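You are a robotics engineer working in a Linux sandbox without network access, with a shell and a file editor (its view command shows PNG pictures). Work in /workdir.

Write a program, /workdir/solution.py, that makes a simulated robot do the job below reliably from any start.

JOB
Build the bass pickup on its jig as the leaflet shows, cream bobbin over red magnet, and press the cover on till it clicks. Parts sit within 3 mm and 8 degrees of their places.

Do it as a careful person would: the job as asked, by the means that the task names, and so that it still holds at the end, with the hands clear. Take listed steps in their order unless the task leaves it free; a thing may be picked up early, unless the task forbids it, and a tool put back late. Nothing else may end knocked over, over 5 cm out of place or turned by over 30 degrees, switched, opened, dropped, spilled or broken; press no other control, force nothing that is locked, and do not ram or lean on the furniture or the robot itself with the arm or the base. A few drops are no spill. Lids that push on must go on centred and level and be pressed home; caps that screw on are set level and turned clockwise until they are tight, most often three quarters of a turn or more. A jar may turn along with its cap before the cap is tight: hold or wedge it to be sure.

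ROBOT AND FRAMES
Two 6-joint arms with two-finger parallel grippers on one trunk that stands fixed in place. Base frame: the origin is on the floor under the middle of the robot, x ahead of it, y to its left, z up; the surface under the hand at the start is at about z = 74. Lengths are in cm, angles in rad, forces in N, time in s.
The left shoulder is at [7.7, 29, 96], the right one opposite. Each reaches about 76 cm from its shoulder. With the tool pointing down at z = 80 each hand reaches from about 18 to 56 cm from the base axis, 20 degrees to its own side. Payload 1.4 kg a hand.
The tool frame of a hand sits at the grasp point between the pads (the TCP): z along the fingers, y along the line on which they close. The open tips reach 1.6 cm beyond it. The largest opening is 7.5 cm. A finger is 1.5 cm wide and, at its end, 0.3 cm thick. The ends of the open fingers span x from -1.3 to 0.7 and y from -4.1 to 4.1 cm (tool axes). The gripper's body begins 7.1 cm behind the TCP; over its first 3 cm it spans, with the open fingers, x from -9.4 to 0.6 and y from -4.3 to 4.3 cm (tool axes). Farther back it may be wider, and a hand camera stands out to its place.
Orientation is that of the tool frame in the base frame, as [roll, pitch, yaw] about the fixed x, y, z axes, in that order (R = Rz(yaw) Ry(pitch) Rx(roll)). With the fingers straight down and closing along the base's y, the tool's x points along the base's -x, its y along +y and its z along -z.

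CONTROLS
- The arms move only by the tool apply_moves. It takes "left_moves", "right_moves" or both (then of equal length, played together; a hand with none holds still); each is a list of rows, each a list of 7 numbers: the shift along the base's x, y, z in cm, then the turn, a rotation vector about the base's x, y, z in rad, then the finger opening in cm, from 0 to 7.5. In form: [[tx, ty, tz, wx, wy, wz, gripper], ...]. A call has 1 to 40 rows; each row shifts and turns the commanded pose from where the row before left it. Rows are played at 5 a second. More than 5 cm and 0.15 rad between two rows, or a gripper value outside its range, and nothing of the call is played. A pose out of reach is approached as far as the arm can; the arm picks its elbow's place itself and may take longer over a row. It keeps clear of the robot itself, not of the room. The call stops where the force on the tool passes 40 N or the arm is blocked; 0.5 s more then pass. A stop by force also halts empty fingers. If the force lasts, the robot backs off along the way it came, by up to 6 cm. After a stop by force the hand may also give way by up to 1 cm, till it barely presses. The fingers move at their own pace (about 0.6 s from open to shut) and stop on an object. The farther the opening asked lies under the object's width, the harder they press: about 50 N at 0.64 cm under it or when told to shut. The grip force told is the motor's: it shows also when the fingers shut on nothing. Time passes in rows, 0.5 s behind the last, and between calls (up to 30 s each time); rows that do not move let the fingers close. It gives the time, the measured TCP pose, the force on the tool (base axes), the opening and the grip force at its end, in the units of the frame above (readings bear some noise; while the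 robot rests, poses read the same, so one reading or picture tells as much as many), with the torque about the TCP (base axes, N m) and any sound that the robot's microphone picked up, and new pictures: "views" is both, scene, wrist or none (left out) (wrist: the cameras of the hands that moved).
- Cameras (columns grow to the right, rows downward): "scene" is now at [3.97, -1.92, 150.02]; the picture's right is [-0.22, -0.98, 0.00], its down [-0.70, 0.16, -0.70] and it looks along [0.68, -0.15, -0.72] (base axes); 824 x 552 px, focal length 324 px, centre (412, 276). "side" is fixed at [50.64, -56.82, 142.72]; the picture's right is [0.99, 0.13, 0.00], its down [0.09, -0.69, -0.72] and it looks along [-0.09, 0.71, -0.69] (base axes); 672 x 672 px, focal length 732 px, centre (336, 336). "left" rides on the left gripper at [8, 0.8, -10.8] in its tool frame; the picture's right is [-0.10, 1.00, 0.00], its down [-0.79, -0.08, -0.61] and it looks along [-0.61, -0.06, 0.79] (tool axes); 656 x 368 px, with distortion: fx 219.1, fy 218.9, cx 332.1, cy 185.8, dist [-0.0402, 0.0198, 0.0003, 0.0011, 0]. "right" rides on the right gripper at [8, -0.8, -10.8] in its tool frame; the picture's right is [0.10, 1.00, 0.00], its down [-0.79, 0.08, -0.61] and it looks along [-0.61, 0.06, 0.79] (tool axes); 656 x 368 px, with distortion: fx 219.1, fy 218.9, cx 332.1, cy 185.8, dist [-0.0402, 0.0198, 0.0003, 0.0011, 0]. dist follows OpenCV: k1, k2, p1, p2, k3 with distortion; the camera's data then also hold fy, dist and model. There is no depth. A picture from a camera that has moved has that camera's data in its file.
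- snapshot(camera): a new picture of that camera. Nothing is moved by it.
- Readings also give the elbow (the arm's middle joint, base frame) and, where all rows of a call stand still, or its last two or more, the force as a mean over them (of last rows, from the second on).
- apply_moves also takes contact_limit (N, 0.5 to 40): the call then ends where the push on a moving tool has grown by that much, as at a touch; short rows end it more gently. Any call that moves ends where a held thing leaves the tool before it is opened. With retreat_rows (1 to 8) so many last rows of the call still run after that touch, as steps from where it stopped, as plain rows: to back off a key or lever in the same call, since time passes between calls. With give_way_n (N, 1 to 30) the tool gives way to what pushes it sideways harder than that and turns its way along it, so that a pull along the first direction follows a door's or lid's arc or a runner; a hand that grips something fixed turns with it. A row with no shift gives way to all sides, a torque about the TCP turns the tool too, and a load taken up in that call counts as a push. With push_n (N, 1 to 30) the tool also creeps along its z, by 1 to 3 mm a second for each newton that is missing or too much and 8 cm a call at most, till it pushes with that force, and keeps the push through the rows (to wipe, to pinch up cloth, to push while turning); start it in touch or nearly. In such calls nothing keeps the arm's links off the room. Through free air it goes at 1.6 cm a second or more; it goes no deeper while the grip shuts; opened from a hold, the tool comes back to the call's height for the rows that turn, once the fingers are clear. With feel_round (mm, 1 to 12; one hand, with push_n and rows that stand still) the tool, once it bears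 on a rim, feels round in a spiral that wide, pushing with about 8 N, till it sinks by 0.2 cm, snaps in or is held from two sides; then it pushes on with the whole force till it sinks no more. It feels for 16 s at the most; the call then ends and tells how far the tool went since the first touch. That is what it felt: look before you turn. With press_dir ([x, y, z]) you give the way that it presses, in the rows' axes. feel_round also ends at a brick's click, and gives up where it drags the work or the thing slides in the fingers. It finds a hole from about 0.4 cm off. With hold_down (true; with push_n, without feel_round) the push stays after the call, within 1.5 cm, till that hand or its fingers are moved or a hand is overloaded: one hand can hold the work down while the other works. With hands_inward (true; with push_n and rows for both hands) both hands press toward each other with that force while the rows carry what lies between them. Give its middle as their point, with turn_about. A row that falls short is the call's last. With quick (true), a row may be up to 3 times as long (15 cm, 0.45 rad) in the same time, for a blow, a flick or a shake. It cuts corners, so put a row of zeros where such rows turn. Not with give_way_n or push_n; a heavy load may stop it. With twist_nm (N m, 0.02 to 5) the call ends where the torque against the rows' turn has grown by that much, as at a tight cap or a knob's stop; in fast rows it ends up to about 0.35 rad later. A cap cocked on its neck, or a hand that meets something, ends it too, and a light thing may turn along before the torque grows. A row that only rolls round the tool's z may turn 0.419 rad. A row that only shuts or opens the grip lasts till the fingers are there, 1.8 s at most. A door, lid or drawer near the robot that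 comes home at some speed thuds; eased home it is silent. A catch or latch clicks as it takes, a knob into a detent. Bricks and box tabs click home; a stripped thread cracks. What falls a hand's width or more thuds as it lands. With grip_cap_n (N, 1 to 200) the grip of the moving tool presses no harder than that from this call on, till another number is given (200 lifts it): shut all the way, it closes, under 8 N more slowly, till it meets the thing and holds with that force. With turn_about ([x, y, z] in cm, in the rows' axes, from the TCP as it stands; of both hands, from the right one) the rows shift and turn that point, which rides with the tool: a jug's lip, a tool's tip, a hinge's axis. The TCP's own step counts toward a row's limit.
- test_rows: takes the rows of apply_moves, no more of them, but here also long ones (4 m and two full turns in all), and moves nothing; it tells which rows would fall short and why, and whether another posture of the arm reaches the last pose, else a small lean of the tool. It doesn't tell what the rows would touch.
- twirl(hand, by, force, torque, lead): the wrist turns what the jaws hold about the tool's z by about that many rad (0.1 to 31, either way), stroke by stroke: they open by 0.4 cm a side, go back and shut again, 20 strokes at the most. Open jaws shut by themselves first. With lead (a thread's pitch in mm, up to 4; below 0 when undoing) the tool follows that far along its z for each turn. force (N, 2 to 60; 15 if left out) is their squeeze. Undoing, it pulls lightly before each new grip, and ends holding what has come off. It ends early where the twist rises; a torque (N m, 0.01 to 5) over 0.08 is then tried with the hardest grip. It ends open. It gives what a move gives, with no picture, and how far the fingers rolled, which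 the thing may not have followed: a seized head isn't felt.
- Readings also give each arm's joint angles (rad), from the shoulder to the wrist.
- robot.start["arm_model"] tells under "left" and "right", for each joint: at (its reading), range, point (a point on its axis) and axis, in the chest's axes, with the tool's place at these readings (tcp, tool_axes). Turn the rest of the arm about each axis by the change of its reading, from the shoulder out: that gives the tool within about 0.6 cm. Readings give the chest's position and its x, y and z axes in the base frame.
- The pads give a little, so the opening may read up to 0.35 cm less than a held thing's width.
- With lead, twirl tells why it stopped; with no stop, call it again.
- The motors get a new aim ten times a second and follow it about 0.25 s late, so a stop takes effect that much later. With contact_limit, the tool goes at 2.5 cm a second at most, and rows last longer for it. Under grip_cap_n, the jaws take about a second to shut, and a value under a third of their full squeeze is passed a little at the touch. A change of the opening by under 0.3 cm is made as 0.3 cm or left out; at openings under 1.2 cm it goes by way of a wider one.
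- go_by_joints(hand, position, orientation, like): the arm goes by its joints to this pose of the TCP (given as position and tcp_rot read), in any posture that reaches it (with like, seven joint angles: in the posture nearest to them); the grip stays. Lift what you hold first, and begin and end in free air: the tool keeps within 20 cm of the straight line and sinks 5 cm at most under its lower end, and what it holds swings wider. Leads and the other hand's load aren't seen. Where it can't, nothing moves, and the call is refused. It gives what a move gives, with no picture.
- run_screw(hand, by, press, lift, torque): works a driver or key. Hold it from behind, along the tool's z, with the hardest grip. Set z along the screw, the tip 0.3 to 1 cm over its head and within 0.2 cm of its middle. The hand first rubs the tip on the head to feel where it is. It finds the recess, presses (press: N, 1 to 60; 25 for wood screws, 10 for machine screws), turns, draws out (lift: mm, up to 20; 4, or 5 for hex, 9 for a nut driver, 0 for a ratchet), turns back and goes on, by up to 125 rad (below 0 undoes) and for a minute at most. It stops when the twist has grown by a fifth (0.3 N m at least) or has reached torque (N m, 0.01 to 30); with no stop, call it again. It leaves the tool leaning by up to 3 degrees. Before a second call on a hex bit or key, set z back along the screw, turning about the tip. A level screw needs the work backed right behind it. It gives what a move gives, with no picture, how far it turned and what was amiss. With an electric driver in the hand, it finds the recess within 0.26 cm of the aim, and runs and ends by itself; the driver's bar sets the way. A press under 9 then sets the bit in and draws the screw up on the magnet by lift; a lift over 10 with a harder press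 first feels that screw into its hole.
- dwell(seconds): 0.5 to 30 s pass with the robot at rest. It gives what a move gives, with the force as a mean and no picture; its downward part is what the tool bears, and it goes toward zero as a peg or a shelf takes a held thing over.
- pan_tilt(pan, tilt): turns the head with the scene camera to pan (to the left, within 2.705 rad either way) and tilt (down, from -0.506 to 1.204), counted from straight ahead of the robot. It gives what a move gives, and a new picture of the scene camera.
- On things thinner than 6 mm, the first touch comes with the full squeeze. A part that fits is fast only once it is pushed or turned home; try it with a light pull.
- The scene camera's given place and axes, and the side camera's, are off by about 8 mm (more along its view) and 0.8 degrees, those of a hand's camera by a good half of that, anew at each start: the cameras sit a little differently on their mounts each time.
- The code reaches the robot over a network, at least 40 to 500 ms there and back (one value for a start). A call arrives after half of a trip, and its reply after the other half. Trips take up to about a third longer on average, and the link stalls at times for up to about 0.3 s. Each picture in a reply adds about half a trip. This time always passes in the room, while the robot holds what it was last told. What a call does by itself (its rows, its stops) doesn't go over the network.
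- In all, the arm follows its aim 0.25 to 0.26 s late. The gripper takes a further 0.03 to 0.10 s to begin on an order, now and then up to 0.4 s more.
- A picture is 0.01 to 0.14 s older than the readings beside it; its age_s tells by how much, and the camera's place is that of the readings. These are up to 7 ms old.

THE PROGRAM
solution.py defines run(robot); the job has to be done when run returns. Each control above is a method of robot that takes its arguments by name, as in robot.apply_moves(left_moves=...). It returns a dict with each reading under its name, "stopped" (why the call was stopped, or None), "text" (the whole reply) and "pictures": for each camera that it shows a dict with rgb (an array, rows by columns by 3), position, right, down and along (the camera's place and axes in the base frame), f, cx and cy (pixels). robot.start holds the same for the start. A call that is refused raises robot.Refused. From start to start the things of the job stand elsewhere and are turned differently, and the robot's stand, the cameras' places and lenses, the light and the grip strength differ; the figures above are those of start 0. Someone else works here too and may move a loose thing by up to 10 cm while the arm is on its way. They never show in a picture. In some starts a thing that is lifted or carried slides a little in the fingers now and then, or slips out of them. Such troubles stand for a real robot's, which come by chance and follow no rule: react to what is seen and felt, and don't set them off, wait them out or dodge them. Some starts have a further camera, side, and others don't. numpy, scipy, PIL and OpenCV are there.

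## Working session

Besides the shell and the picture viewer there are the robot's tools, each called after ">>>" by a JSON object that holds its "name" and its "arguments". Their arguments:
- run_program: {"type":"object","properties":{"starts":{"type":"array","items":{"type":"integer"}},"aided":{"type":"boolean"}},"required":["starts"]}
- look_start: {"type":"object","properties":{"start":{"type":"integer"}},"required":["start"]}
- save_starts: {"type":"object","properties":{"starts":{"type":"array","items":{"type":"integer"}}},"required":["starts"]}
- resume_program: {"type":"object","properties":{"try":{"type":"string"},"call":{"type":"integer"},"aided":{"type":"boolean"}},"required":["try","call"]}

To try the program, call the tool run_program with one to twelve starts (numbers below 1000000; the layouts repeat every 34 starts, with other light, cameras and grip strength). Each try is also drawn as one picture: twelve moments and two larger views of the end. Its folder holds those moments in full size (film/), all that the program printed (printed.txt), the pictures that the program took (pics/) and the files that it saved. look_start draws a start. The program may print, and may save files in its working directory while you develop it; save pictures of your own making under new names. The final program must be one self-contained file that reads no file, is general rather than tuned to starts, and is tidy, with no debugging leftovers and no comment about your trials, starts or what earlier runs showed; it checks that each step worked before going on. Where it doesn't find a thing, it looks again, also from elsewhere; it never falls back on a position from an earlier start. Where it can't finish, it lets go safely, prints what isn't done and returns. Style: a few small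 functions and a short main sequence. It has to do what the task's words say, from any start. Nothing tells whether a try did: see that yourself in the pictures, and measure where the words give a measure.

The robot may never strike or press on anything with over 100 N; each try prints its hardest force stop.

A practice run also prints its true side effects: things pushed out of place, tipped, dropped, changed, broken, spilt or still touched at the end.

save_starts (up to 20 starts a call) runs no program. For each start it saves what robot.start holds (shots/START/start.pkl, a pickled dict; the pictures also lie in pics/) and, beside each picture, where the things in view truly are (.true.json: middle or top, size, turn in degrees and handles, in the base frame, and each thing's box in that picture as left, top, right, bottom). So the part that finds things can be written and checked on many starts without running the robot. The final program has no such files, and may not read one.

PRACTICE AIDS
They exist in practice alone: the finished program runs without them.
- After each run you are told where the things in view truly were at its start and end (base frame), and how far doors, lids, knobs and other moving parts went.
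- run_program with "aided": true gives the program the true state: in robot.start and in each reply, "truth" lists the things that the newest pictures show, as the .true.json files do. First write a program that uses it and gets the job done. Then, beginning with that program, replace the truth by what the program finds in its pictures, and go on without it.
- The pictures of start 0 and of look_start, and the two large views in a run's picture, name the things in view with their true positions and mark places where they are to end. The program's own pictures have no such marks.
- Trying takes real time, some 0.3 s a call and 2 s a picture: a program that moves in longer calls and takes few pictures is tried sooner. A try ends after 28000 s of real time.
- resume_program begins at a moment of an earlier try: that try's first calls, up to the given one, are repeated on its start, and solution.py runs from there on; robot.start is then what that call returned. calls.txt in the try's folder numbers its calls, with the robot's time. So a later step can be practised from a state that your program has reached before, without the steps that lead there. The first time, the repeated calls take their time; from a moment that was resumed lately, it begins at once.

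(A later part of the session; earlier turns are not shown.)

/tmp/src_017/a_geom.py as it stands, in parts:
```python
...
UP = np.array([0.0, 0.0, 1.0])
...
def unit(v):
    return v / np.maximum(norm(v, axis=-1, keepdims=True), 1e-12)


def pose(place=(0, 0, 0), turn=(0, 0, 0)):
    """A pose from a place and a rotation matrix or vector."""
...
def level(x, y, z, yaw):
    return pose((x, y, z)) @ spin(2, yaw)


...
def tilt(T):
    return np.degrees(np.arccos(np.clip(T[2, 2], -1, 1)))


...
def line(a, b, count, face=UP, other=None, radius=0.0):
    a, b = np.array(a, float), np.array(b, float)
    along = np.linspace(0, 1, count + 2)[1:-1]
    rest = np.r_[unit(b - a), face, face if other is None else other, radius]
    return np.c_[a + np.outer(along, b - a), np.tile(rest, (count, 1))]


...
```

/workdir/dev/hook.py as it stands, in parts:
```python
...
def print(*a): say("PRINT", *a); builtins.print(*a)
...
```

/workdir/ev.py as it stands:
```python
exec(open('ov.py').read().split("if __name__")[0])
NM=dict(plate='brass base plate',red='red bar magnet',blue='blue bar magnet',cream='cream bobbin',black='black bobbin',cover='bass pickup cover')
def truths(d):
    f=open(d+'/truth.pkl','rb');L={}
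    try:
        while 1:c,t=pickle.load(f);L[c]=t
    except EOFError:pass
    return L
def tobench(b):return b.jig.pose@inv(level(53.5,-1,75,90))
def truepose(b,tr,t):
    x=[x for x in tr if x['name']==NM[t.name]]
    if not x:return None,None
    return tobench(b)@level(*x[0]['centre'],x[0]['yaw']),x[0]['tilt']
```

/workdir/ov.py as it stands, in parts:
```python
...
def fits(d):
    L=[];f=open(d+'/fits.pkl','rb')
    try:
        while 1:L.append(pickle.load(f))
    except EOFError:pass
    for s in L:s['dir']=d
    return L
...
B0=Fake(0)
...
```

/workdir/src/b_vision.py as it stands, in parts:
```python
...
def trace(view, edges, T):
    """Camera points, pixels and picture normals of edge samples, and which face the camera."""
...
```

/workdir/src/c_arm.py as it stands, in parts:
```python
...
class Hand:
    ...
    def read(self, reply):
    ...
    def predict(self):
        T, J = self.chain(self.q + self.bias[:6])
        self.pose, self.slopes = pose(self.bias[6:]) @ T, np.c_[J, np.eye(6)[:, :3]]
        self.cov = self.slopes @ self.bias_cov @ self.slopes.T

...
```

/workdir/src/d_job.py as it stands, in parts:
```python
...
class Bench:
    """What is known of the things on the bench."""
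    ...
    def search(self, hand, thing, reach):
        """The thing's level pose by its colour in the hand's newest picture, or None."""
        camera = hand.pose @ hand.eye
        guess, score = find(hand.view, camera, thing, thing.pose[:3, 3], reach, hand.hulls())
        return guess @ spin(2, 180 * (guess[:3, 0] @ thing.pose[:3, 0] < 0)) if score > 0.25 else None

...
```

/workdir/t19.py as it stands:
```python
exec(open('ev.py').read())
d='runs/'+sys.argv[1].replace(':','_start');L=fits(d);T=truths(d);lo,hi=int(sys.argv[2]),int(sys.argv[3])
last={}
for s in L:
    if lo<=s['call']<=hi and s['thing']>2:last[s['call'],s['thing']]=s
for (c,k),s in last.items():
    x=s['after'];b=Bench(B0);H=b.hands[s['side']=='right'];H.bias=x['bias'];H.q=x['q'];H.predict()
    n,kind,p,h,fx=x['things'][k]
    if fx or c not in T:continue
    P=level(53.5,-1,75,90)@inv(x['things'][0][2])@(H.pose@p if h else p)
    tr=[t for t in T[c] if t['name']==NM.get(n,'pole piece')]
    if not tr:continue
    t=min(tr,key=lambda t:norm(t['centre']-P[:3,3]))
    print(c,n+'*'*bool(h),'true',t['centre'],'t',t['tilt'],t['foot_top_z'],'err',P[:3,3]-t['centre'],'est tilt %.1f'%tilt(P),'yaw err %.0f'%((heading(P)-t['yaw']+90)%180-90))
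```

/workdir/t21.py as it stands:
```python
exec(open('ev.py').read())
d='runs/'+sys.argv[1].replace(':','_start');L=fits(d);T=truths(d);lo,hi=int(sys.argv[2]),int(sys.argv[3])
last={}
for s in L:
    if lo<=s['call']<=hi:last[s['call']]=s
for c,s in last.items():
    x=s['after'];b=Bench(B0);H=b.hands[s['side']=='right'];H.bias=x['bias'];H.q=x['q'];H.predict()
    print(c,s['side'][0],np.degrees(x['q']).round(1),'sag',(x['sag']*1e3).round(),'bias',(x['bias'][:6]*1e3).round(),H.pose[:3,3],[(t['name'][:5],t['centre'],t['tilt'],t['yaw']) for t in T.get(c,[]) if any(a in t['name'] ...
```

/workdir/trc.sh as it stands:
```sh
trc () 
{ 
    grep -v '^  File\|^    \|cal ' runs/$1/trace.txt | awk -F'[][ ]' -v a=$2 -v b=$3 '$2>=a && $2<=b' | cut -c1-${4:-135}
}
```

View /workdir/m0.png

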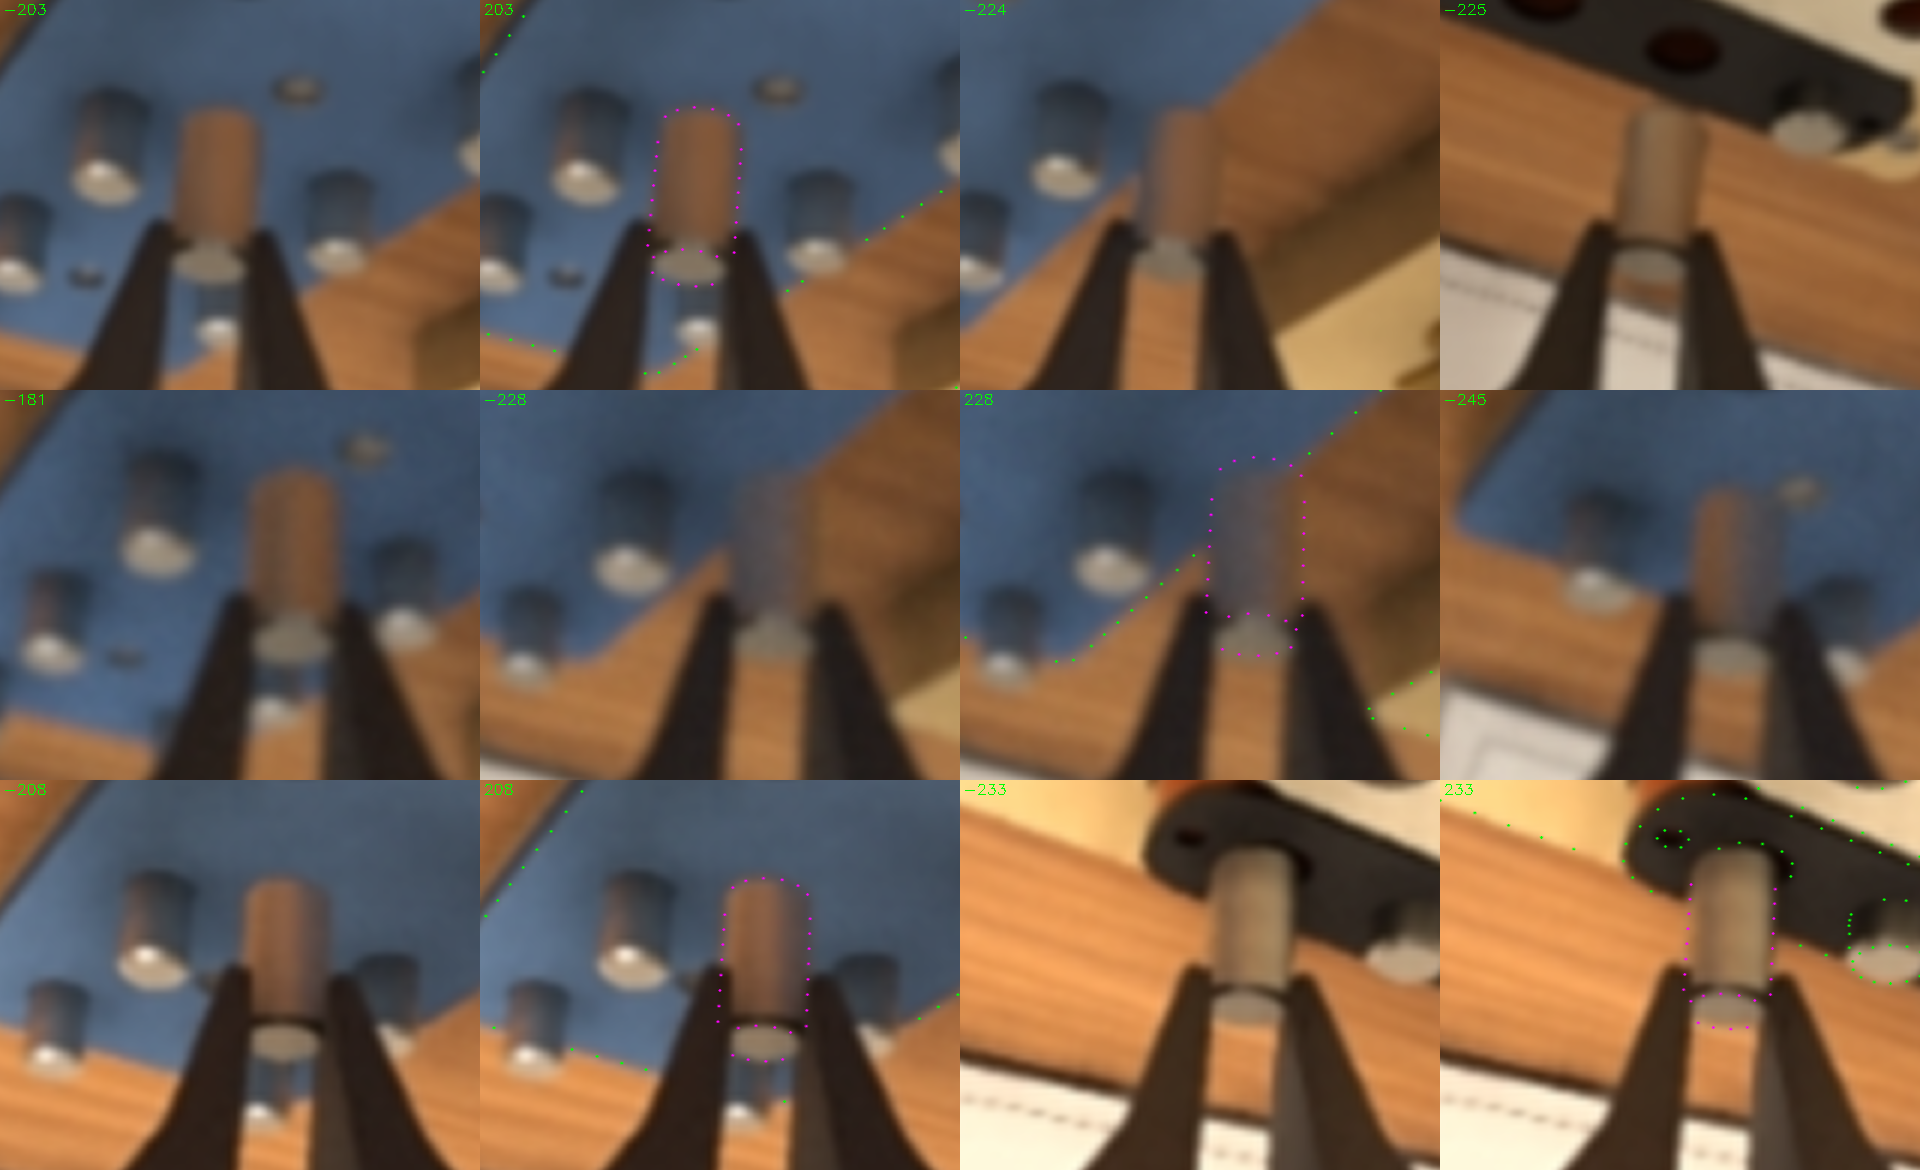

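```bash
cd /workdir && cat > t24.py <<'E'
import re,glob,sys,numpy as np,cv2
rows=[]
for d in sorted(sum((glob.glob(f'runs/{r}_start*') for r in sys.argv[1:]),[])):
    cur=None;k=0
    for l in open(d+'/trace.txt'):
        m=re.search(r'\] pick (\w+) open',l)
        if m:cur=m.group(1);k+=1
        m=re.search(r'\[(\d+) .*LAND.* from \[(.*?)\] to \[(.*?)\] F(.*)',l)
        if m and cur=='pole':rows.append([int(d.split('start')[1]),int(m.group(1)),*map(float,m.group(2).split()),*map(float,m.group(3).split()[:3])])
R=np.array(rows);c,s=np.cos(np.radians(25)),np.sin(np.radians(25))
rot=lambda v:np.c_[c*v[:,0]+s*v[:,1],-s*v[:,0]+c*v[:,1]]
A,B=rot(R[:,2:4]),rot(R[:,5:7]);ok=R[:,7]<0.9;good=R[:,7]<1.45
ims=[]
for P in (A,B,B-A):
    im=np.full((320,440,3),255,np.uint8)
    for k in range(-5,7):cv2.line(im,(200+40*k,0),(200+40*k,320),(0,0,0) if k==0 else (220,)*3);cv2.line(im,(0,160+40*k),(440,160+40*k),(0,0,0) if k==0 else (220,)*3)
    for p,o,g in zip(P,ok,good):
        if g:cv2.circle(im,(int(200+400*p[0]),int(160-400*p[1])),3,(0,160,0) if o else (0,0,255),-1 if o else 1,cv2.LINE_AA)
    ims.append(im)
cv2.imwrite('m0.png',np.hstack(ims));print(len(R),ok.sum(),good.sum())
print('fail z',np.percentile(R[~ok&good,7],[10,50,90]),'in z',np.percentile(R[ok,7],[10,50,90]))
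E
python3 t24.py 018
```

```text
155 41 145
fail z [1.23 1.26 1.3 ] in z [0.12 0.32 0.49]
```

View /workdir/m0.png

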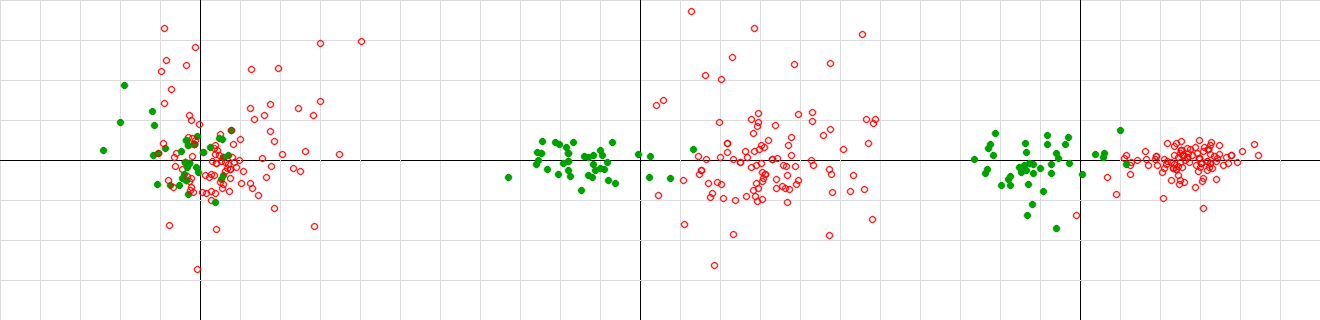

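```bash
cd /workdir && cat > t25.py <<'E'
exec(open('ev.py').read())
kindsel=sys.argv[1];out=[]
b=Bench(B0)
for d in sorted(sum((glob.glob(f'runs/{r}_start*') for r in sys.argv[2:]),[])):
    L=fits(d);T=truths(d);cur=None
    for s in L:
        if s['thing']<=2 or s['call'] not in T:continue
        x=s['after'];n,kind,p,h,fx=x['things'][s['thing']]
        if kind!=kindsel or not h:
            if not fx:cur=None
            continue
        H=b.hands[h=='right'];H.bias=x['bias'];H.q=x['q'];H.predict()
        W=level(53.5,-1,75,90)@inv(x['things'][0][2])@H.pose
        if cur is None:cur=dict(d=d[5:],call=s['call'],prior=s['before']['things'][s['thing']][2],tr=[],est=[],calls=[]);out.append(cur)
        tr=[t for t in T[s['call']] if t['name']==NM.get(n,'pole piece')]
        if not tr:continue
        P=W@cur['prior'];t=min(tr,key=lambda t:norm(t['centre']-P[:3,3]))
        if norm(t['centre']-P[:3,3])>2:continue
        fw=unit(np.cross(W[:3,1],UP));fw*=np.sign(fw@-W[:3,0]);Rr=np.array([fw,np.cross(UP,fw),UP])
        cur['tr'].append(np.r_[Rr@(t['centre']-P[:3,3]),t['tilt']]);cur['est'].append(Rr@((W@p)[:3,3]-t['centre']));cur['calls'].append(s['call'])
A=[]
for c in out:
    if len(c['tr'])<3:continue
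    tr=np.array(c['tr']);m=np.median(tr[1:],0);e=np.median(c['est'][1:],0);A.append(np.r_[m,e])
    rng=np.ptp(tr[1:,:3],axis=0).max()
    if norm(m[:3])>0.25 or rng>0.25:print(c['d'],c['call'],'first',tr[0],'median',m,'last',tr[-1],'est err',e)
A=np.array(A);print(len(A),'true-prior',np.median(A[:,:3],0),1.48*np.median(abs(A[:,:3]-np.median(A[:,:3],0)),0),'est-true',np.median(A[:,4:],0),1.48*np.median(abs(A[:,4:]-np.median(A[:,4:],0)),0))
E
for k in pole bobbin magnet plate cover; do echo $k; python3 t25.py $k 017 018; done
```

```text
pole
017_start0 240 first [ 0.16 -0.05  0.08  0.  ] median [0.26 0.03 0.04 0.5 ] last [0.24 0.04 0.08 0.  ] est err [-0.12 -0.04  0.07]
017_start0 261 first [ 0.18  0.02 -0.01  0.  ] median [ 0.26  0.02 -0.02  1.  ] last [ 0.26 -0.   -0.02  3.  ] est err [ 0.14 -0.01 -0.06]
017_start10 168 first [ 0.16 -0.03 -0.14  3.  ] median [ 0.25 -0.03 -0.08  2.  ] last [ 0.24 -0.04 -0.1   2.  ] est err [-0.17 -0.    0.12]
017_start28 294 first [0.12 0.11 0.   5.  ] median [ 0.21  0.12 -0.08  4.  ] last [ 0.21  0.09 -0.05  4.  ] est err [-0.15 -0.    0.11]
018_start12 208 first [0.26 0.02 0.2  0.  ] median [0.24 0.05 0.11 1.  ] last [0.26 0.11 0.11 1.  ] est err [ 0.22 -0.01  0.01]
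018_start16 449 first [ 0.04 -0.02  0.02  9.  ] median [ 0.21 -0.1  -0.09 10.  ] last [ 0.21 -0.14 -0.06 10.  ] est err [0.1  0.02 0.07]
99 true-prior [ 0.14  0.02 -0.03] [0.06 0.04 0.04] est-true [-0.04 -0.01  0.1 ] [0.08 0.03 0.04]
bobbin
017_start15 180 first [ 0.26 -0.08  0.07  0.  ] median [ 0.24 -0.03 -0.13  0.  ] last [ 0.22 -0.03 -0.13  0.  ] est err [-0.18  0.03  0.1 ]
018_start12 149 first [-0.02  0.   -0.1   0.  ] median [ 0.01  0.08 -0.02  0.  ] last [-0.    0.11 -0.01  1.  ] est err [ 0.   -0.06 -0.03]
018_start5 167 first [-0.03  0.04 -0.05  0.  ] median [-0.02 -0.03  0.05  1.  ] last [-0.02 -0.04 -0.    1.  ] est err [ 0.07  0.04 -0.01]
33 true-prior [ 0.08  0.   -0.04] [0.1  0.04 0.05] est-true [-0.04  0.01  0.06] [0.09 0.03 0.05]
magnet
017_start16 87 first [-0.23  0.02 -0.02  5.  ] median [-0.26 -0.03 -0.09  1.5 ] last [-0.22  0.05 -0.05  1.  ] est err [ 0.23 -0.01  0.05]
017_start6 85 first [-0.22 -0.06  0.    1.  ] median [-0.38 -0.02  0.09 13.  ] last [-0.38  0.02  0.07 12.  ] est err [ 1.37  0.02 -0.23]
47 true-prior [-0.03  0.01  0.01] [0.08 0.03 0.04] est-true [ 0.03 -0.01  0.02] [0.1  0.03 0.05]
plate
017_start0 26 first [-0.23  0.02  0.39  1.  ] median [-0.01  0.05  0.75  1.  ] last [0.01 0.04 0.76 0.  ] est err [ 0.02 -0.04 -0.72]
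017_start10 26 first [-0.23  0.    0.42  2.  ] median [-0.02  0.03  0.76  1.  ] last [-0.05  0.05  0.75  0.  ] est err [-0.03  0.   -0.64]
017_start15 27 first [-0.21 -0.1   0.33  2.  ] median [-0.01  0.01  0.6   2.5 ] last [-0.02  0.04  0.63  0.  ] est err [-0.03 -0.   -0.61]
017_start16 25 first [-0.16 -0.04  0.42  1.  ] median [0.01 0.03 0.63 1.  ] last [-0.01  0.01  0.63  0.  ] est err [-0.03 -0.01 -0.58]
017_start2 24 first [-0.47 -0.13  0.16  2.  ] median [-0.1   0.01  0.64  1.  ] last [-0.13  0.01  0.63  0.  ] est err [ 0.06  0.02 -0.59]
017_start26 25 first [-0.16 -0.13  0.28  1.  ] median [ 0.1  -0.01  0.76  1.  ] last [0.13 0.   0.76 1.  ] est err [-0.03  0.03 -0.61]
017_start28 25 first [-0.24 -0.22  0.19  1.  ] median [-0.    0.    0.62  1.  ] last [-0.02 -0.02  0.65  0.  ] est err [-0.05  0.02 -0.63]
017_start3 27 first [-0.2   0.02  0.37  1.  ] median [0.02 0.03 0.67 0.  ] last [0.02 0.05 0.61 0.  ] est err [-0.02 -0.02 -0.66]
017_start6 25 first [-0.21  0.17  0.46  1.  ] median [-0.01  0.02  0.75  0.5 ] last [-0.01  0.04  0.75  0.  ] est err [-0.02 -0.01 -0.67]
017_start7 27 first [-0.17 -0.13  0.47  1.  ] median [ 0.08 -0.05  0.78  1.  ] last [ 0.06 -0.05  0.76  0.  ] est err [-0.02  0.05 -0.64]
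018_start1 27 first [0.01 0.14 0.66 1.  ] median [ 0.04 -0.03  0.71  0.5 ] last [ 0.01 -0.    0.69  0.  ] est err [ 0.    0.04 -0.62]
018_start12 26 first [-0.19 -0.09  0.26  1.  ] median [ 0.05 -0.01  0.69  0.  ] last [ 0.03 -0.02  0.66  0.  ] est err [-0.07  0.04 -0.61]
018_start16 24 first [-0.14 -0.09  0.38  1.  ] median [0.04 0.01 0.66 1.  ] last [0.05 0.04 0.68 1.  ] est err [-0.06  0.01 -0.6 ]
018_start18 27 first [-0.39 -0.27  0.15  1.  ] median [-0.01 -0.03  0.68  1.  ] last [-0.01 -0.03  0.68  1.  ] est err [-0.02  0.04 -0.66]
018_start2 26 first [-0.5  -0.11  0.15  1.  ] median [-0.05  0.01  0.61  1.  ] last [-0.07 -0.03  0.62  0.  ] est err [ 0.02  0.02 -0.6 ]
018_start21 29 first [-0.28 -0.34  0.24  1.  ] median [ 0.02 -0.04  0.82  0.  ] last [0.02 0.02 0.83 0.  ] est err [-0.03  0.04 -0.65]
018_start4 65 first [0.1  0.08 0.51 2.  ] median [0.12 0.03 0.6  0.5 ] last [0.14 0.02 0.6  0.  ] est err [-0.04 -0.03 -0.64]
018_start5 27 first [-0.08 -0.09  0.14  1.  ] median [0.06 0.07 0.63 0.  ] last [0.04 0.08 0.63 0.  ] est err [-0.04 -0.05 -0.6 ]
018_start6 25 first [-0.1   0.11  0.45  2.  ] median [0.04 0.04 0.74 0.  ] last [0.04 0.05 0.72 0.  ] est err [ 0.01 -0.03 -0.65]
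018_start9 33 first [-0.26 -0.13  0.14  1.  ] median [0.03 0.02 0.65 0.  ] last [0.07 0.   0.65 0.  ] est err [-0.02 -0.02 -0.66]
20 true-prior [0.02 0.01 0.67] [0.04 0.02 0.08] est-true [-0.03  0.01 -0.63] [0.02 0.04 0.04]
cover
017_start10 316 first [-0.19  0.03 -0.15  1.  ] median [-0.14  0.01 -0.27  0.5 ] last [-0.1  -0.02 -0.27  0.  ] est err [ 0.04 -0.    0.02]
017_start3 351 first [-0.18  0.01 -0.22  0.  ] median [-0.18 -0.03 -0.25  1.  ] last [-0.15 -0.04 -0.23  1.  ] est err [0.03 0.02 0.01]
9 true-prior [-0.08 -0.01 -0.18] [0.04 0.02 0.06] est-true [0.03 0.   0.01] [0.01 0.02 0.01]
```

```bash
cd /workdir && cat > t26.py <<'E'
exec(open('ev.py').read())
for d in sorted(sum((glob.glob(f'runs/{r}_start*') for r in sys.argv[1:]),[])):
    L=fits(d);T=truths(d);E={}
    for s in L:
        if s['call'] not in T:continue
        x=s['after'];W=level(53.5,-1,75,90)@inv(x['things'][0][2])
        for n,kind,p,h,fx in x['things'][3:8]:
            tr=[t for t in T[s['call']] if t['name']==NM.get(n)]
            if fx and tr and kind!='magnet':E.setdefault(n,[]).append(np.r_[(W@p)[:2,3]-tr[0]['centre'][:2],tr[0]['centre'][:2]])
    print(d[5:],*[f"{n} {np.mean(e,0)[:2]} first {e[0][:2]} moved {np.ptp(e,axis=0)[2:]}" for n,e in E.items()])
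E
python3 t26.py 018
```

```text
018_start1 plate [ 0.   -0.01] first [ 0.02 -0.01] moved [0. 0.] cream [0.07 0.01] first [-0.01 -0.02] moved [0.1 0.1] black [0.02 0.05] first [ 0.09 -0.  ] moved [0.1 0.1]
018_start12 plate [ 0.03 -0.04] first [ 0.03 -0.04] moved [0. 0.] cream [0.11 0.02] first [0.02 0.02] moved [0.1 0. ] black [0.16 0.02] first [0.07 0.03] moved [0.1 0.1]
018_start16 plate [ 0.03 -0.02] first [ 0.03 -0.02] moved [0. 0.] cream [ 0.11 -0.  ] first [-0.01 -0.03] moved [0.1 0.1] black [0.14 0.06] first [ 0.05 -0.02] moved [0.1 0.1]
018_start18 plate [ 0.02 -0.  ] first [ 0.03 -0.  ] moved [0. 0.] cream [0.09 0.01] first [ 0.07 -0.01] moved [0.1 0.1] black [0.11 0.01] first [0.03 0.  ] moved [0.1 0.1]
018_start2 plate [0.02 0.01] first [0.02 0.01] moved [0. 0.] cream [0.09 0.04] first [0.   0.04] moved [0.1 0.1] black [0.05 0.06] first [-0.02 -0.  ] moved [0.1 0.1]
018_start21 plate [-0.01 -0.01] first [-0.01 -0.01] moved [0. 0.] cream [-0.04 -0.  ] first [-0.03 -0.  ] moved [0.2 0. ] black [-0.02 -0.01] first [0.04 0.02] moved [0.2 0.1]
018_start4 plate [-0.01  0.05] first [-0.01  0.05] moved [0. 0.]
018_start5 plate [ 0.01 -0.03] first [ 0.01 -0.03] moved [0. 0.] cream [-0.03 -0.06] first [-0.01 -0.06] moved [0.1 0. ]
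018_start6 plate [-0.02  0.01] first [-0.02  0.01] moved [0. 0.]
018_start9 plate [ 0.   -0.03] first [ 0.   -0.03] moved [0. 0.] cream [ 0.07 -0.04] first [-0.02 -0.08] moved [0.1 0. ] black [ 0.   -0.01] first [ 0.05 -0.1 ] moved [0.1 0.1]
```

```bash
cd /workdir && . ./trc.sh; trc 018_start4 10 70 130 | grep -v release | head -40; echo; trc 018_start4 120 160 150 | head -32
```

```text
[15 48s]   l plate 0.60#2(0.60) [0.79/147 dh 0.11] d 0.04/0.1 at[45.38 15.37 75.31] 90 0
[15 48s] plan plate right False tilt 40 yaw 90 at [ 0.    0.   -0.43] q [ 42.  69.  51.  36.  62. -39.]
[18 61s]   r plate 0.22#0 [0.00/0 0.00/0 dh 0.00] d 0.00/0.0 at[45.38 15.37 75.31] 90 0
[18 61s] pick MISHAP it is not where it was seen
[18 61s] PRINT plate: it is not where it was seen
[23 75s]   l plate 0.64#1(0.63) [0.79/173 dh 0.19] d 0.09/0.8 at[45.43 15.37 75.24] 90 1
[23 75s]   l plate 0.63#0  d 0.04/0.7 at[45.41 15.37 75.28] 90 0
[23 75s] plan plate right False tilt 40 yaw 90 at [ 0.    0.   -0.43] q [ 42.  69.  51.  36.  62. -39.]
[26 89s]   r plate 0.22#0 [0.00/0 0.00/0 dh 0.00] d 0.00/0.0 at[45.41 15.37 75.28] 90 0
[26 89s] pick MISHAP it is not where it was seen
[26 89s] PRINT plate: it is not where it was seen
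[31 103s]   l plate 0.66#1(0.66) [0.79/176 dh 0.08] d 0.08/1.0 at[45.45 15.36 75.21] 90 1
[31 103s]   l plate 0.65#0  d 0.05/0.9 at[45.42 15.36 75.25] 90 0
[31 103s] plan plate right False tilt 40 yaw 90 at [ 0.    0.   -0.43] q [ 42.  69.  51.  36.  62. -39.]
[34 116s]   r plate 0.40#0 [0.00/0 0.00/0 dh 0.00] d 0.52/1.1 at[45.36 15.78 75.56] 90 1
[36 120s]   r plate 0.49#0 [0.00/0 0.00/0 dh 0.00] d 0.17/0.6 at[45.51 15.78 75.48] 90 0
[42 136s]   r plate* 0.50#0 [0.00/0 0.00/0 dh 0.00] d 0.16/0.3 
[42 136s] pick plate open 4.9 corner [-0.11 -0.02 -0.57]
[48 148s] put_aside plate None
[51 153s]   r plate 0.34#0 [0.79/156 dh 0.26] d 0.29/0.8 at[35.78  1.77 74.25] 90 1
[51 153s]   r plate 0.33#0  d 0.00/0.0 at[35.78  1.77 74.25] 90 1
[51 153s] plan plate left True tilt 41 yaw -90 at [ 0.    0.   -0.43] q [ 36.  36. 120.  -1.  58. -44.]
[54 165s]   l plate 0.59#0 [0.71/173 dh 0.17] d 0.09/0.5 at[35.82  1.74 74.19] 90 0
[57 172s]   l plate 0.52#0 [0.66/91 dh 0.15] d 0.02/0.1 at[35.82  1.76 74.2 ] 90 0
[65 193s]   l plate* 0.55#0 [0.66/65 dh 0.18] d 0.08/0.7 
[65 193s] pick plate open 4.9 corner [-0.02 -0.01 -0.12]

[120 325s]   r blue 0.85#2(0.85) [0.72/80 dh 0.12] d 0.32/6.2 at[58.67 15.33 74.32] 90 6
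[120 325s] plan blue left False tilt 32 yaw -90 at [ 0.    0.   -0.12] q [ 12.  64.  59.  46.  61. -74.]
[123 338s]   l blue 0.65#0 [0.69/229 dh 0.22] d 0.13/1.0 at[58.64 15.22 74.26] 91 5
[125 342s]   l blue 0.67#0 [0.73/146 dh 0.21] d 0.04/0.2 at[58.61 15.25 74.23] 91 5
[128 349s]   l blue* 0.58#0 [0.65/130 dh 0.10] d 0.07/1.3 
[128 349s] pick blue open 1.07 corner [-0.12 -0.06 -0.11]
[134 363s]   release [ 0.04 -0.01  0.  ] [0.31 0.02 0.1 ] [ 0.9  -0.31  3.2 ] sag [ -1.  -3. -17.   8.  -1.   2.]
[134 363s] put_aside blue None
[137 369s]   l blue 0.77#2(0.77) [0.63/328 dh 0.17] d 0.24/2.3 at[40.12  8.35 74.34] 92 2
[137 369s]   l blue 0.77#0  d 0.01/2.0 at[40.11  8.35 74.34] 92 0
[137 369s] plan blue right False tilt 30 yaw 92 at [ 0.    0.   -0.12] q [ 43.  54.  78.  33.  68. -44.]
[140 382s]   r blue 0.85#0 [0.63/75 dh 0.26] d 0.05/0.3 at[40.14  8.38 74.32] 92 0
[142 386s]   r blue 0.82#0 [0.78/29 dh 0.22] d 0.03/0.1 at[40.16  8.38 74.33] 92 0
[147 398s] pick blue open 1.07 corner [ 0.09 -0.   -0.07]
[153 410s]   release [0.03 0.02 0.03] [0.02 0.01 0.01] [0.3  0.25 2.92] sag [ -1.  -3. -10.   4.  -3.   2.]
[153 410s] put_aside blue None
[156 415s]   r blue 0.73#0 [0.66/291 dh 0.08] d 0.09/4.9 at[39.63  8.34 74.18] 91 4
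[156 415s] plan blue right False tilt 31 yaw 91 at [ 0.    0.   -0.12] q [ 42.  56.  75.  37.  66. -43.]
[157 421s]   r blue 0.79#0 [0.81/31 dh 0.15] d 0.07/0.3 at[39.63  8.31 74.25] 91 4
[159 424s]   r blue 0.78#0 [0.83/27 dh 0.07] d 0.03/0.2 at[39.65  8.29 74.26] 91 4
```

```bash
cd /workdir && cat sim0.py | head -40; cat t10.py | head -50; grep -h "plan blue\|plan red\|plan plate\|plan cover" runs/018_start*/trace.txt | sed 's/^\[[^]]*\]//' | awk '{print $2,$3,$4,$6,$8}' | sort | uniq -c | awk '{print $2,$3,$4,"tilt",$5,"yaw",$6,"n",$1}' | grep True
```

```text
import pickle,glob,re,json
for f in sorted(glob.glob('src/*.py')):exec(open(f).read())
np.set_printoptions(precision=2,suppress=True,linewidth=200)
class Fake:
    def __init__(s,n):s.start=pickle.load(open(f'shots/{n}/start.pkl','rb'))
exec(open('sim0.py').read())
import time,sys
from PIL import Image
NM=dict(plate='brass base plate',red='red bar magnet',blue='blue bar magnet',cream='cream bobbin',black='black bobbin',cover='bass pickup cover')
def setup(n):
    b=Bench(Fake(n));tr=[]
    for cam in('scene','side','left','right'):tr+=json.load(open(f'shots/{n}/pics/000_{cam}.true.json'))['things']
    tr={t['name']:t for t in tr}
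    b.jig.pose=level(53.5,-1,75,90);b.tray.pose=level(54,-16,74.575,0)
    b.amplifier=[(pose((52.5,41,74)),x) for x in BOXES['amplifier']];b.rest.pose=level(52.7,14.25,74.15,90)
    for pole, place in zip(b.poles, product((-5.4, -1.8, 1.8, 5.4), (-1.9, 1.9), [0.925])):pole.pose = level(*apply(b.tray.pose, place),25)
    for p in b.parts:
        if p.name in NM:
            t=tr[NM[p.name]];p.pose=level(*t['centre'],t['yaw']);p.tl=t['tilt']
            if p.kind=='plate':p.pose[2,3]=75.325
            if t['tilt']>60:p.pose=p.pose@spin(0,90)
    return b
def desc(part,H,g):
    if H is None:return 'NONE'
    T=part.pose@g;c=apply(g,CORNER)
    return f"{H.side[0]}{180-tilt(T):.0f}/{c[0]:.1f}/{np.degrees(np.arctan2(-T[0,1],T[1,1])):.0f}"
if __name__=='__main__':
  for n in range(int(sys.argv[1]),34,2):
    b=setup(n);s='';t0=time.time()
    for p in b.parts:
        if p.kind in sys.argv[2:]:
            try:H,g,_=plan(b,p)
            except Mishap:H,g=None,None
            direct=H is not None and tilt(p.pose)<45 and any(b.admits(H,T@g,p,1,EASY) for T in p.seats())
            s+=f" {p.name[:3]} {desc(p,H,g)}{'' if direct else '*'}"
        p.pose=p.seats()[0];p.fixed=True
    print(n,s,round(time.time()-t0),flush=True)
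blue right True tilt 35 yaw 90 n 4
blue right True tilt 35 yaw 91 n 1
blue right True tilt 40 yaw 89 n 2
blue right True tilt 40 yaw 90 n 1
blue right True tilt 45 yaw 89 n 1
cover left True tilt 38 yaw -18 n 1
cover left True tilt 38 yaw 14 n 1
plate left True tilt 41 yaw -90 n 1
plate right True tilt 30 yaw 90 n 5
plate right True tilt 35 yaw 90 n 3
plate right True tilt 40 yaw 90 n 3
red right True tilt 30 yaw 89 n 3
red right True tilt 30 yaw 90 n 3
red right True tilt 31 yaw 89 n 1
red right True tilt 35 yaw 90 n 2
red right True tilt 35 yaw 91 n 1
red right True tilt 41 yaw 90 n 1
```

```bash
cd /workdir && . ./trc.sh; trc 018_start6 84 112 150 | grep -v release; python3 t19.py 018:6 84 112 | cut -c1-120; echo; trc 018_start16 425 461 150 | grep -v "release\|grasp reaches" | tail -22;  python3 t19.py 018:16 436 461 | cut -c1-120
```

```text
[84 229s]   r red 0.57#8(0.00) [0.71/360 dh 0.11] d 0.30/179.9 OFF[-0.05 -0.15  0.01  0.02  0.01 -0.07]
[84 229s] install red True
[88 236s]   r blue 0.85#2(0.85) [0.72/112 dh 0.05] d 0.26/2.5 at[56.65 11.92 74.38] 87 2
[88 236s]   r blue 0.83#0  d 0.09/2.5 at[56.71 11.95 74.31] 88 0
[88 236s] plan blue left False tilt 35 yaw -92 at [ 1.2  -0.   -0.12] q [ 10.  72.  43.  60.  53. -82.]
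[91 249s]   l blue 0.60#0 [0.71/254 dh 0.25] d 0.09/0.3 at[56.68 11.87 74.28] 88 0
[93 253s]   l blue 0.60#0 [0.65/142 dh 0.17] d 0.05/0.1 at[56.65 11.9  74.24] 88 0
[97 263s]   l blue* 0.53#0 [0.67/138 dh 0.16] d 0.07/0.5 
[97 263s] pick blue open 1.05 corner [ 1.16 -0.   -0.12]
[98 265s]   ! apply_moves stopped in row 5 (left hand): the held thing left the tool; the commanded pose is now the measured one stopped in row 5 (lef
[98 265s] put_aside MISHAP stopped in row 5 (left hand): the held thing left the tool; the commanded pose is now the measured one
[98 265s] PRINT blue: stopped in row 5 (left hand): the held thing left the tool; the commanded pose is now the measured one
[102 273s]   l blue 0.86#0 [0.79/387 dh 0.05] d 0.19/1.5 at[57.7  16.09 74.33] 76 1
[102 273s]   l blue 0.86#0  d 0.04/1.2 at[57.72 16.09 74.3 ] 76 0
[102 273s] plan blue left False tilt 32 yaw 76 at [ 0.    0.   -0.12] q [ 20.  64.  58.  50. 119.  94.]
[103 280s]   l blue 0.81#0 [0.00/0 0.00/0 dh 0.00] d 0.21/0.4 at[57.77 16.28 74.25] 76 0
[105 284s]   l blue 0.76#0 [0.00/0 0.00/0 dh 0.00] d 0.05/0.2 at[57.73 16.28 74.21] 76 0
[108 291s] pick blue open 1.01 corner [-0.   -0.01 -0.07]
84 red true [52.3, -1.1, 76.5] t 180 [76.2, 76.9] err [ 0.03 -0.04  0.06] est tilt 0.0 yaw err -0
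88 blue true [57.2, 12.4, 74.3] t 0 [74.0, 74.6] err [ 0.01 -0.05  0.01] est tilt 0.1 yaw err -0
91 blue true [57.2, 12.4, 74.3] t 0 [74.0, 74.6] err [-0.02 -0.13 -0.02] est tilt 0.2 yaw err 0
93 blue true [57.2, 12.4, 74.3] t 0 [74.0, 74.6] err [-0.05 -0.1  -0.06] est tilt 0.2 yaw err 0
97 blue* true [57.1, 12.4, 76.3] t 0 [76.0, 76.6] err [-0.03 -0.14  0.01] est tilt 0.9 yaw err 0
102 blue true [58.2, 16.5, 74.3] t 0 [74.0, 74.6] err [ 0.02 -0.01  0.  ] est tilt 0.0 yaw err 0
103 blue true [58.2, 16.5, 74.3] t 0 [74.0, 74.6] err [ 0.07  0.18 -0.05] est tilt 0.3 yaw err -0
105 blue true [58.2, 16.5, 74.3] t 0 [74.0, 74.6] err [ 0.03  0.18 -0.09] est tilt 0.2 yaw err -0
108 blue* true [58.2, 16.5, 76.2] t 0 [75.9, 76.5] err [0.05 0.16 0.09] est tilt 0.2 yaw err -1

[427 1242s]   LAND [0.60/417 dh 0.06] 0.14/-0.19 0.06/0.12 from [0.17 0.22 1.72] to [ 0.47  0.33  1.25  0.26 -0.75  0.08] F5.7
[430 1251s]   LAND [0.63/416 dh 0.07] 0.06/0.03 0.01/0.07 from [0.07 0.09 1.68] to [ 0.35  0.27  1.22  0.45 -0.83  0.17] F6.9
[433 1261s]   LAND [0.63/416 dh 0.08] 0.07/-0.11 0.04/0.03 from [0.18 0.1  1.62] to [ 0.39  0.25  1.23  0.23 -0.5   0.26] F5.8
[438 1278s]   LAND [0.54/418 dh 0.04] 0.03/-0.02 0.14/-0.09 0.13/-0.12 0.11/-0.25 from [-0.23 -0.08  1.46] to [-0.2  -0.05  0.64 -0.03  0.25  0.14] F0
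[442 1284s]   r pole 0.63#0 [0.55/428 dh 0.22] d 0.66/0.2 OFF[-0.01  0.02  0.02 -0.09  0.38  0.  ]
[442 1284s] install pole True
[442 1284s] plan pole right True tilt 30 yaw 25 at [0.   0.   0.35] q [17. 48. 87. 13. 87. -8.]
[443 1287s]   r pole 0.57#0 [0.57/515 dh 0.42] d 0.12/0.1 at[ 58.33 -14.37  75.53] 25 0
[445 1292s]   r pole 0.45#0 [0.56/506 dh 0.05] d 0.03/0.1 at[ 58.32 -14.39  75.54] 25 0
[449 1302s]   r pole* 0.32#0 [0.57/506 dh 0.18] d 0.00/0.0 
[449 1302s] pick pole open 0.76 corner [0.04 0.   0.38]
[450 1306s]   r pole* 0.40#1(0.18) [0.56/480 dh 0.16] d 0.30/1.5 
[453 1315s]   r pole* 0.41#0 [0.57/446 dh 0.05] d 0.01/0.1 
[457 1328s]   LAND [0.63/439 dh 0.04] 0.26/0.20 0.18/-0.02 0.21/0.07 0.24/0.05 from [-0.13  0.2   1.69] to [-0.01  0.16  1.19  0.03 -0.72  0.53] F4.0
[458 1330s]   ! apply_moves stopped in row 2 (right hand): the held thing left the tool; the commanded pose is now the measured one stopped in row 2 (
[458 1330s] PRINT pole: stopped in row 2 (right hand): the held thing left the tool; the commanded pose is now the measured one
[459 1332s] install pole False
[461 1339s] END cpu 51 pics {'left': 14, 'right': 285, 'scene': 1}
436 pole* true [52.1, 1.8, 79.1] t 1 [78.2, 80.0] err [0.09 0.04 0.14] est tilt 0.1 yaw err -60
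437 pole* true [52.2, 1.8, 79.0] t 0 [78.1, 79.9] err [0.06 0.06 0.23] est tilt 0.2 yaw err -60
442 pole true [52.3, 1.9, 77.7] t 0 [76.8, 78.6] err [0.18 0.06 0.07] est tilt 0.4 yaw err -60
443 pole true [55.8, -14.1, 75.5] t 0 [74.6, 76.4] err [ 0.03 -0.07  0.03] est tilt 0.1 yaw err -65
445 pole true [55.8, -14.1, 75.5] t 0 [74.6, 76.4] err [ 0.02 -0.09  0.04] est tilt 0.1 yaw err -65
449 pole* true [55.8, -14.0, 77.7] t 9 [76.7, 78.7] err [-0.05  0.   -0.02] est tilt 0.3 yaw err -64
450 pole* true [52.9, 0.4, 82.2] t 9 [81.2, 83.2] err [0.13 0.07 0.08] est tilt 1.2 yaw err -64
452 pole* true [52.2, 0.2, 79.3] t 10 [78.3, 80.3] err [0.07 0.04 0.04] est tilt 0.5 yaw err -63
453 pole* true [52.4, 0.2, 79.5] t 10 [78.5, 80.5] err [0.07 0.07 0.11] est tilt 0.1 yaw err -63
454 pole* true [52.3, 0.0, 79.3] t 10 [78.3, 80.3] err [0.08 0.08 0.05] est tilt 0.4 yaw err -63
455 pole* true [52.4, 0.2, 79.3] t 10 [78.3, 80.3] err [ 0.06 -0.    0.12] est tilt 0.1 yaw err -63
456 pole* true [52.3, 0.1, 79.4] t 10 [78.4, 80.4] err [0.08 0.08 0.06] est tilt 0.2 yaw err -63
```

```bash
cd /workdir && grep -l "left the tool" runs/*/trace.txt runs/*/printed.txt 2>/dev/null | sort -u | head; cat > t27.py <<'E'
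exec(open('ev.py').read())
for d in sorted(sum((glob.glob(f'runs/{r}_start*') for r in sys.argv[1:]),[])):
    try:L=fits(d);T=truths(d)
    except Exception:continue
    prev=None;b=Bench(B0);n0=0
    for s in L:
        if s['thing']<=2 or s['call'] not in T:continue
        x=s['after'];n,kind,p,h,fx=x['things'][s['thing']]
        if fx:continue
        H=b.hands[s['side']=='right'];H.bias=x['bias'];H.q=x['q'];H.predict()
        W=level(53.5,-1,75,90)@inv(x['things'][0][2])
        if not h:prev=None;continue
        if prev is None:prev=[s['before']['things'][s['thing']][2],0,np.zeros(3)];n0+=1
        P=W@H.pose@prev[0];tr=[t for t in T[s['call']] if t['name']==NM.get(n,'pole piece')]
        if not tr:continue
        t=min(tr,key=lambda t:norm(t['centre']-P[:3,3]));e=t['tilt']-tilt(P);e=min(abs(e),abs(180-t['tilt']-tilt(P)))
        dp=t['centre']-P[:3,3]-(kind=='plate')*0.63*UP
        if abs(e-prev[1])>3.5 or (norm(dp)-norm(prev[2]))>0.35+0.5*(kind=='plate'):print(d[5:],s['call'],n,'pick#',n0,'tilt',t['tilt'],'exp %.0f'%tilt(P),dp)
        prev[1:]=e,dp
E
python3 t27.py 013 014 015 016 017 018
```

```text
runs/018_start16/printed.txt
runs/018_start16/trace.txt
runs/018_start6/printed.txt
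runs/018_start6/trace.txt
014_start18 49 red pick# 2 tilt 4 exp 5 [ 0.1  -0.29 -0.34]
014_start18 54 red pick# 2 tilt 2 exp 7 [ 0.04  0.3  -0.13]
014_start18 57 red pick# 2 tilt 3 exp 2 [-0.02  0.35 -0.08]
014_start5 58 red pick# 2 tilt 2 exp 9 [ 0.04  0.04 -0.  ]
014_start8 48 red pick# 2 tilt 0 exp 5 [ 0.03 -0.31 -0.18]
014_start8 49 red pick# 2 tilt 4 exp 5 [0.19 0.31 0.13]
014_start8 146 pole pick# 7 tilt 13 exp 25 [-0.08 -0.01  0.04]
015_start5 65 red pick# 2 tilt 7 exp 1 [ 0.03 -0.22 -0.14]
015_start8 50 red pick# 2 tilt 3 exp 2 [-0.59  0.51 -0.58]
017_start0 282 pole pick# 10 tilt 4 exp 0 [ 0.12  0.09 -0.04]
017_start10 52 red pick# 2 tilt 1 exp 4 [ 0.11 -0.35  0.04]
017_start16 51 red pick# 2 tilt 1 exp 5 [ 0.03 -0.1   0.11]
017_start16 146 blue pick# 6 tilt 0 exp 4 [-0.02  0.11 -0.04]
017_start2 85 red pick# 4 tilt 1 exp 8 [-0.06  0.03 -0.23]
017_start2 86 red pick# 4 tilt 5 exp 4 [-0.04 -0.05 -0.27]
017_start2 108 red pick# 5 tilt 1 exp 6 [ 0.02 -0.22 -0.17]
017_start2 109 red pick# 5 tilt 4 exp 3 [ 0.02 -0.16 -0.14]
017_start2 133 red pick# 6 tilt 0 exp 6 [-0.06 -0.1  -0.17]
017_start2 134 red pick# 6 tilt 3 exp 4 [ 0.01 -0.13 -0.15]
017_start2 153 red pick# 7 tilt 0 exp 7 [ 0.   -0.2  -0.16]
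017_start2 154 red pick# 7 tilt 3 exp 4 [-0.05 -0.19 -0.16]
017_start26 110 red pick# 4 tilt 2 exp 8 [-0.07 -0.11 -0.15]
017_start28 88 blue pick# 4 tilt 82 exp 90 [-0.09  0.03 -0.04]
017_start28 294 pole pick# 15 tilt 5 exp 1 [0.06 0.16 0.  ]
018_start1 50 red pick# 2 tilt 7 exp 0 [ 0.09 -0.27  0.23]
018_start1 85 red pick# 4 tilt 13 exp 9 [ 0.01 -0.01 -0.07]
018_start12 68 red pick# 3 tilt 0 exp 5 [-0.02  0.11 -0.03]
018_start16 91 blue pick# 4 tilt 12 exp 8 [-0.2   0.31 -0.12]
018_start16 352 pole pick# 13 tilt 5 exp 0 [0.19 0.07 0.02]
018_start16 449 pole pick# 15 tilt 9 exp 0 [ 0.05 -0.    0.02]
018_start18 53 red pick# 2 tilt 4 exp 0 [ 0.16 -0.09 -0.26]
018_start18 211 pole pick# 9 tilt 5 exp 0 [0.09 0.03 0.04]
018_start2 89 blue pick# 4 tilt 0 exp 4 [-0.    0.09  0.09]
018_start2 171 pole pick# 8 tilt 4 exp 0 [ 0.12 -0.09 -0.05]
018_start2 292 pole pick# 15 tilt 7 exp 0 [ 0.09 -0.08 -0.03]
018_start4 106 red pick# 4 tilt 3 exp 8 [-0.17 -0.12  0.07]
018_start4 107 red pick# 4 tilt 11 exp 1 [-0.04  0.02  0.04]
018_start4 128 blue pick# 5 tilt 1 exp 6 [0.04 0.04 0.02]
018_start4 162 blue pick# 7 tilt 0 exp 5 [-0.12 -0.17  0.01]
018_start5 168 black pick# 8 tilt 2 exp 1 [ 0.26 -0.01  0.34]
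018_start9 76 red pick# 3 tilt 0 exp 7 [-0.03 -0.09  0.07]
018_start9 100 blue pick# 4 tilt 0 exp 4 [0.03 0.13 0.02]
```

```bash
cd /workdir && . ./trc.sh; trc 018_start5 158 180 175 | grep -v "release\|  ! "; python3 t21.py 018:5 167 176 2>&1 | cut -c1-170 | head -12; python3 ov.py 1 - 2 018:5 168 171
```

```text
[159 411s]   r black 0.61#0 [0.76/401 dh 0.28] d 0.15/3.5 at[ 42.71 -10.51  74.68] 92 3
[159 411s]   r black 0.61#0  d 0.03/3.3 at[ 42.69 -10.51  74.68] 92 0
[159 411s] plan black left True tilt 30 yaw -88 at [0.   0.   0.18] q [ 48.  51.  82.  16.  70. -36.]
[162 422s]   l black 0.70#0 [0.83/160 dh 0.26] d 0.06/0.3 at[ 42.74 -10.49  74.65] 92 0
[164 426s]   l black 0.72#0 [0.79/163 dh 0.15] d 0.02/0.2 at[ 42.74 -10.48  74.63] 92 0
[167 433s]   l black* 0.69#0 [0.81/168 dh 0.22] d 0.07/0.1 
[167 433s] pick black open 1.98 corner [-0.04  0.01  0.13]
[168 437s]   l black* 0.57#0 [0.13/332 0.53/345 dh 1.10] d 0.01/1.2 
[172 448s] PRINT black: stopped in row 3 (left hand): the force on the tool passed its limit at 40 N (the readings are from after the stop); the commanded pose is now the meas
[173 450s] PRINT black: stopped in row 6 (left hand): the force on the tool passed its limit at 40 N (the readings are from after the stop); the commanded pose is now the meas
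[176 459s] Traceback (most recent call last):
[176 459s] END cpu 21 pics {'left': 21, 'right': 51, 'scene': 1}
167 l [ 47.9  48.7  79.9  20.7  70.  -36.4] sag [ -1.  -2. -10.   7.  -1.   2.] bias [ -6.  -0.   8. 117.  13.  -4.] [ 42.67 -10.19  78.6 ] []
168 l [ 29.7  62.   44.7  49.6  63.6 -56.3] sag [ -1.  -2. -10.   7.  -1.   2.] bias [  0.   2.  12. 130.  20.   4.] [55.56 -0.67 82.11] []
170 l [ 29.7  67.8  37.8  51.6  64.3 -57.2] sag [  1. -20.  -9.   4.  -4.   1.] bias [ -3.   2.   3. 130.  12.   3.] [56.24 -0.74 80.5 ] []
171 l [ 30.   69.8  32.3  54.6  65.2 -56.8] sag [  2. -14.  -1.  -2.  -5.  -1.] bias [ -4.   3.   3. 124.  13.   1.] [56.02 -0.62 80.85] []
```

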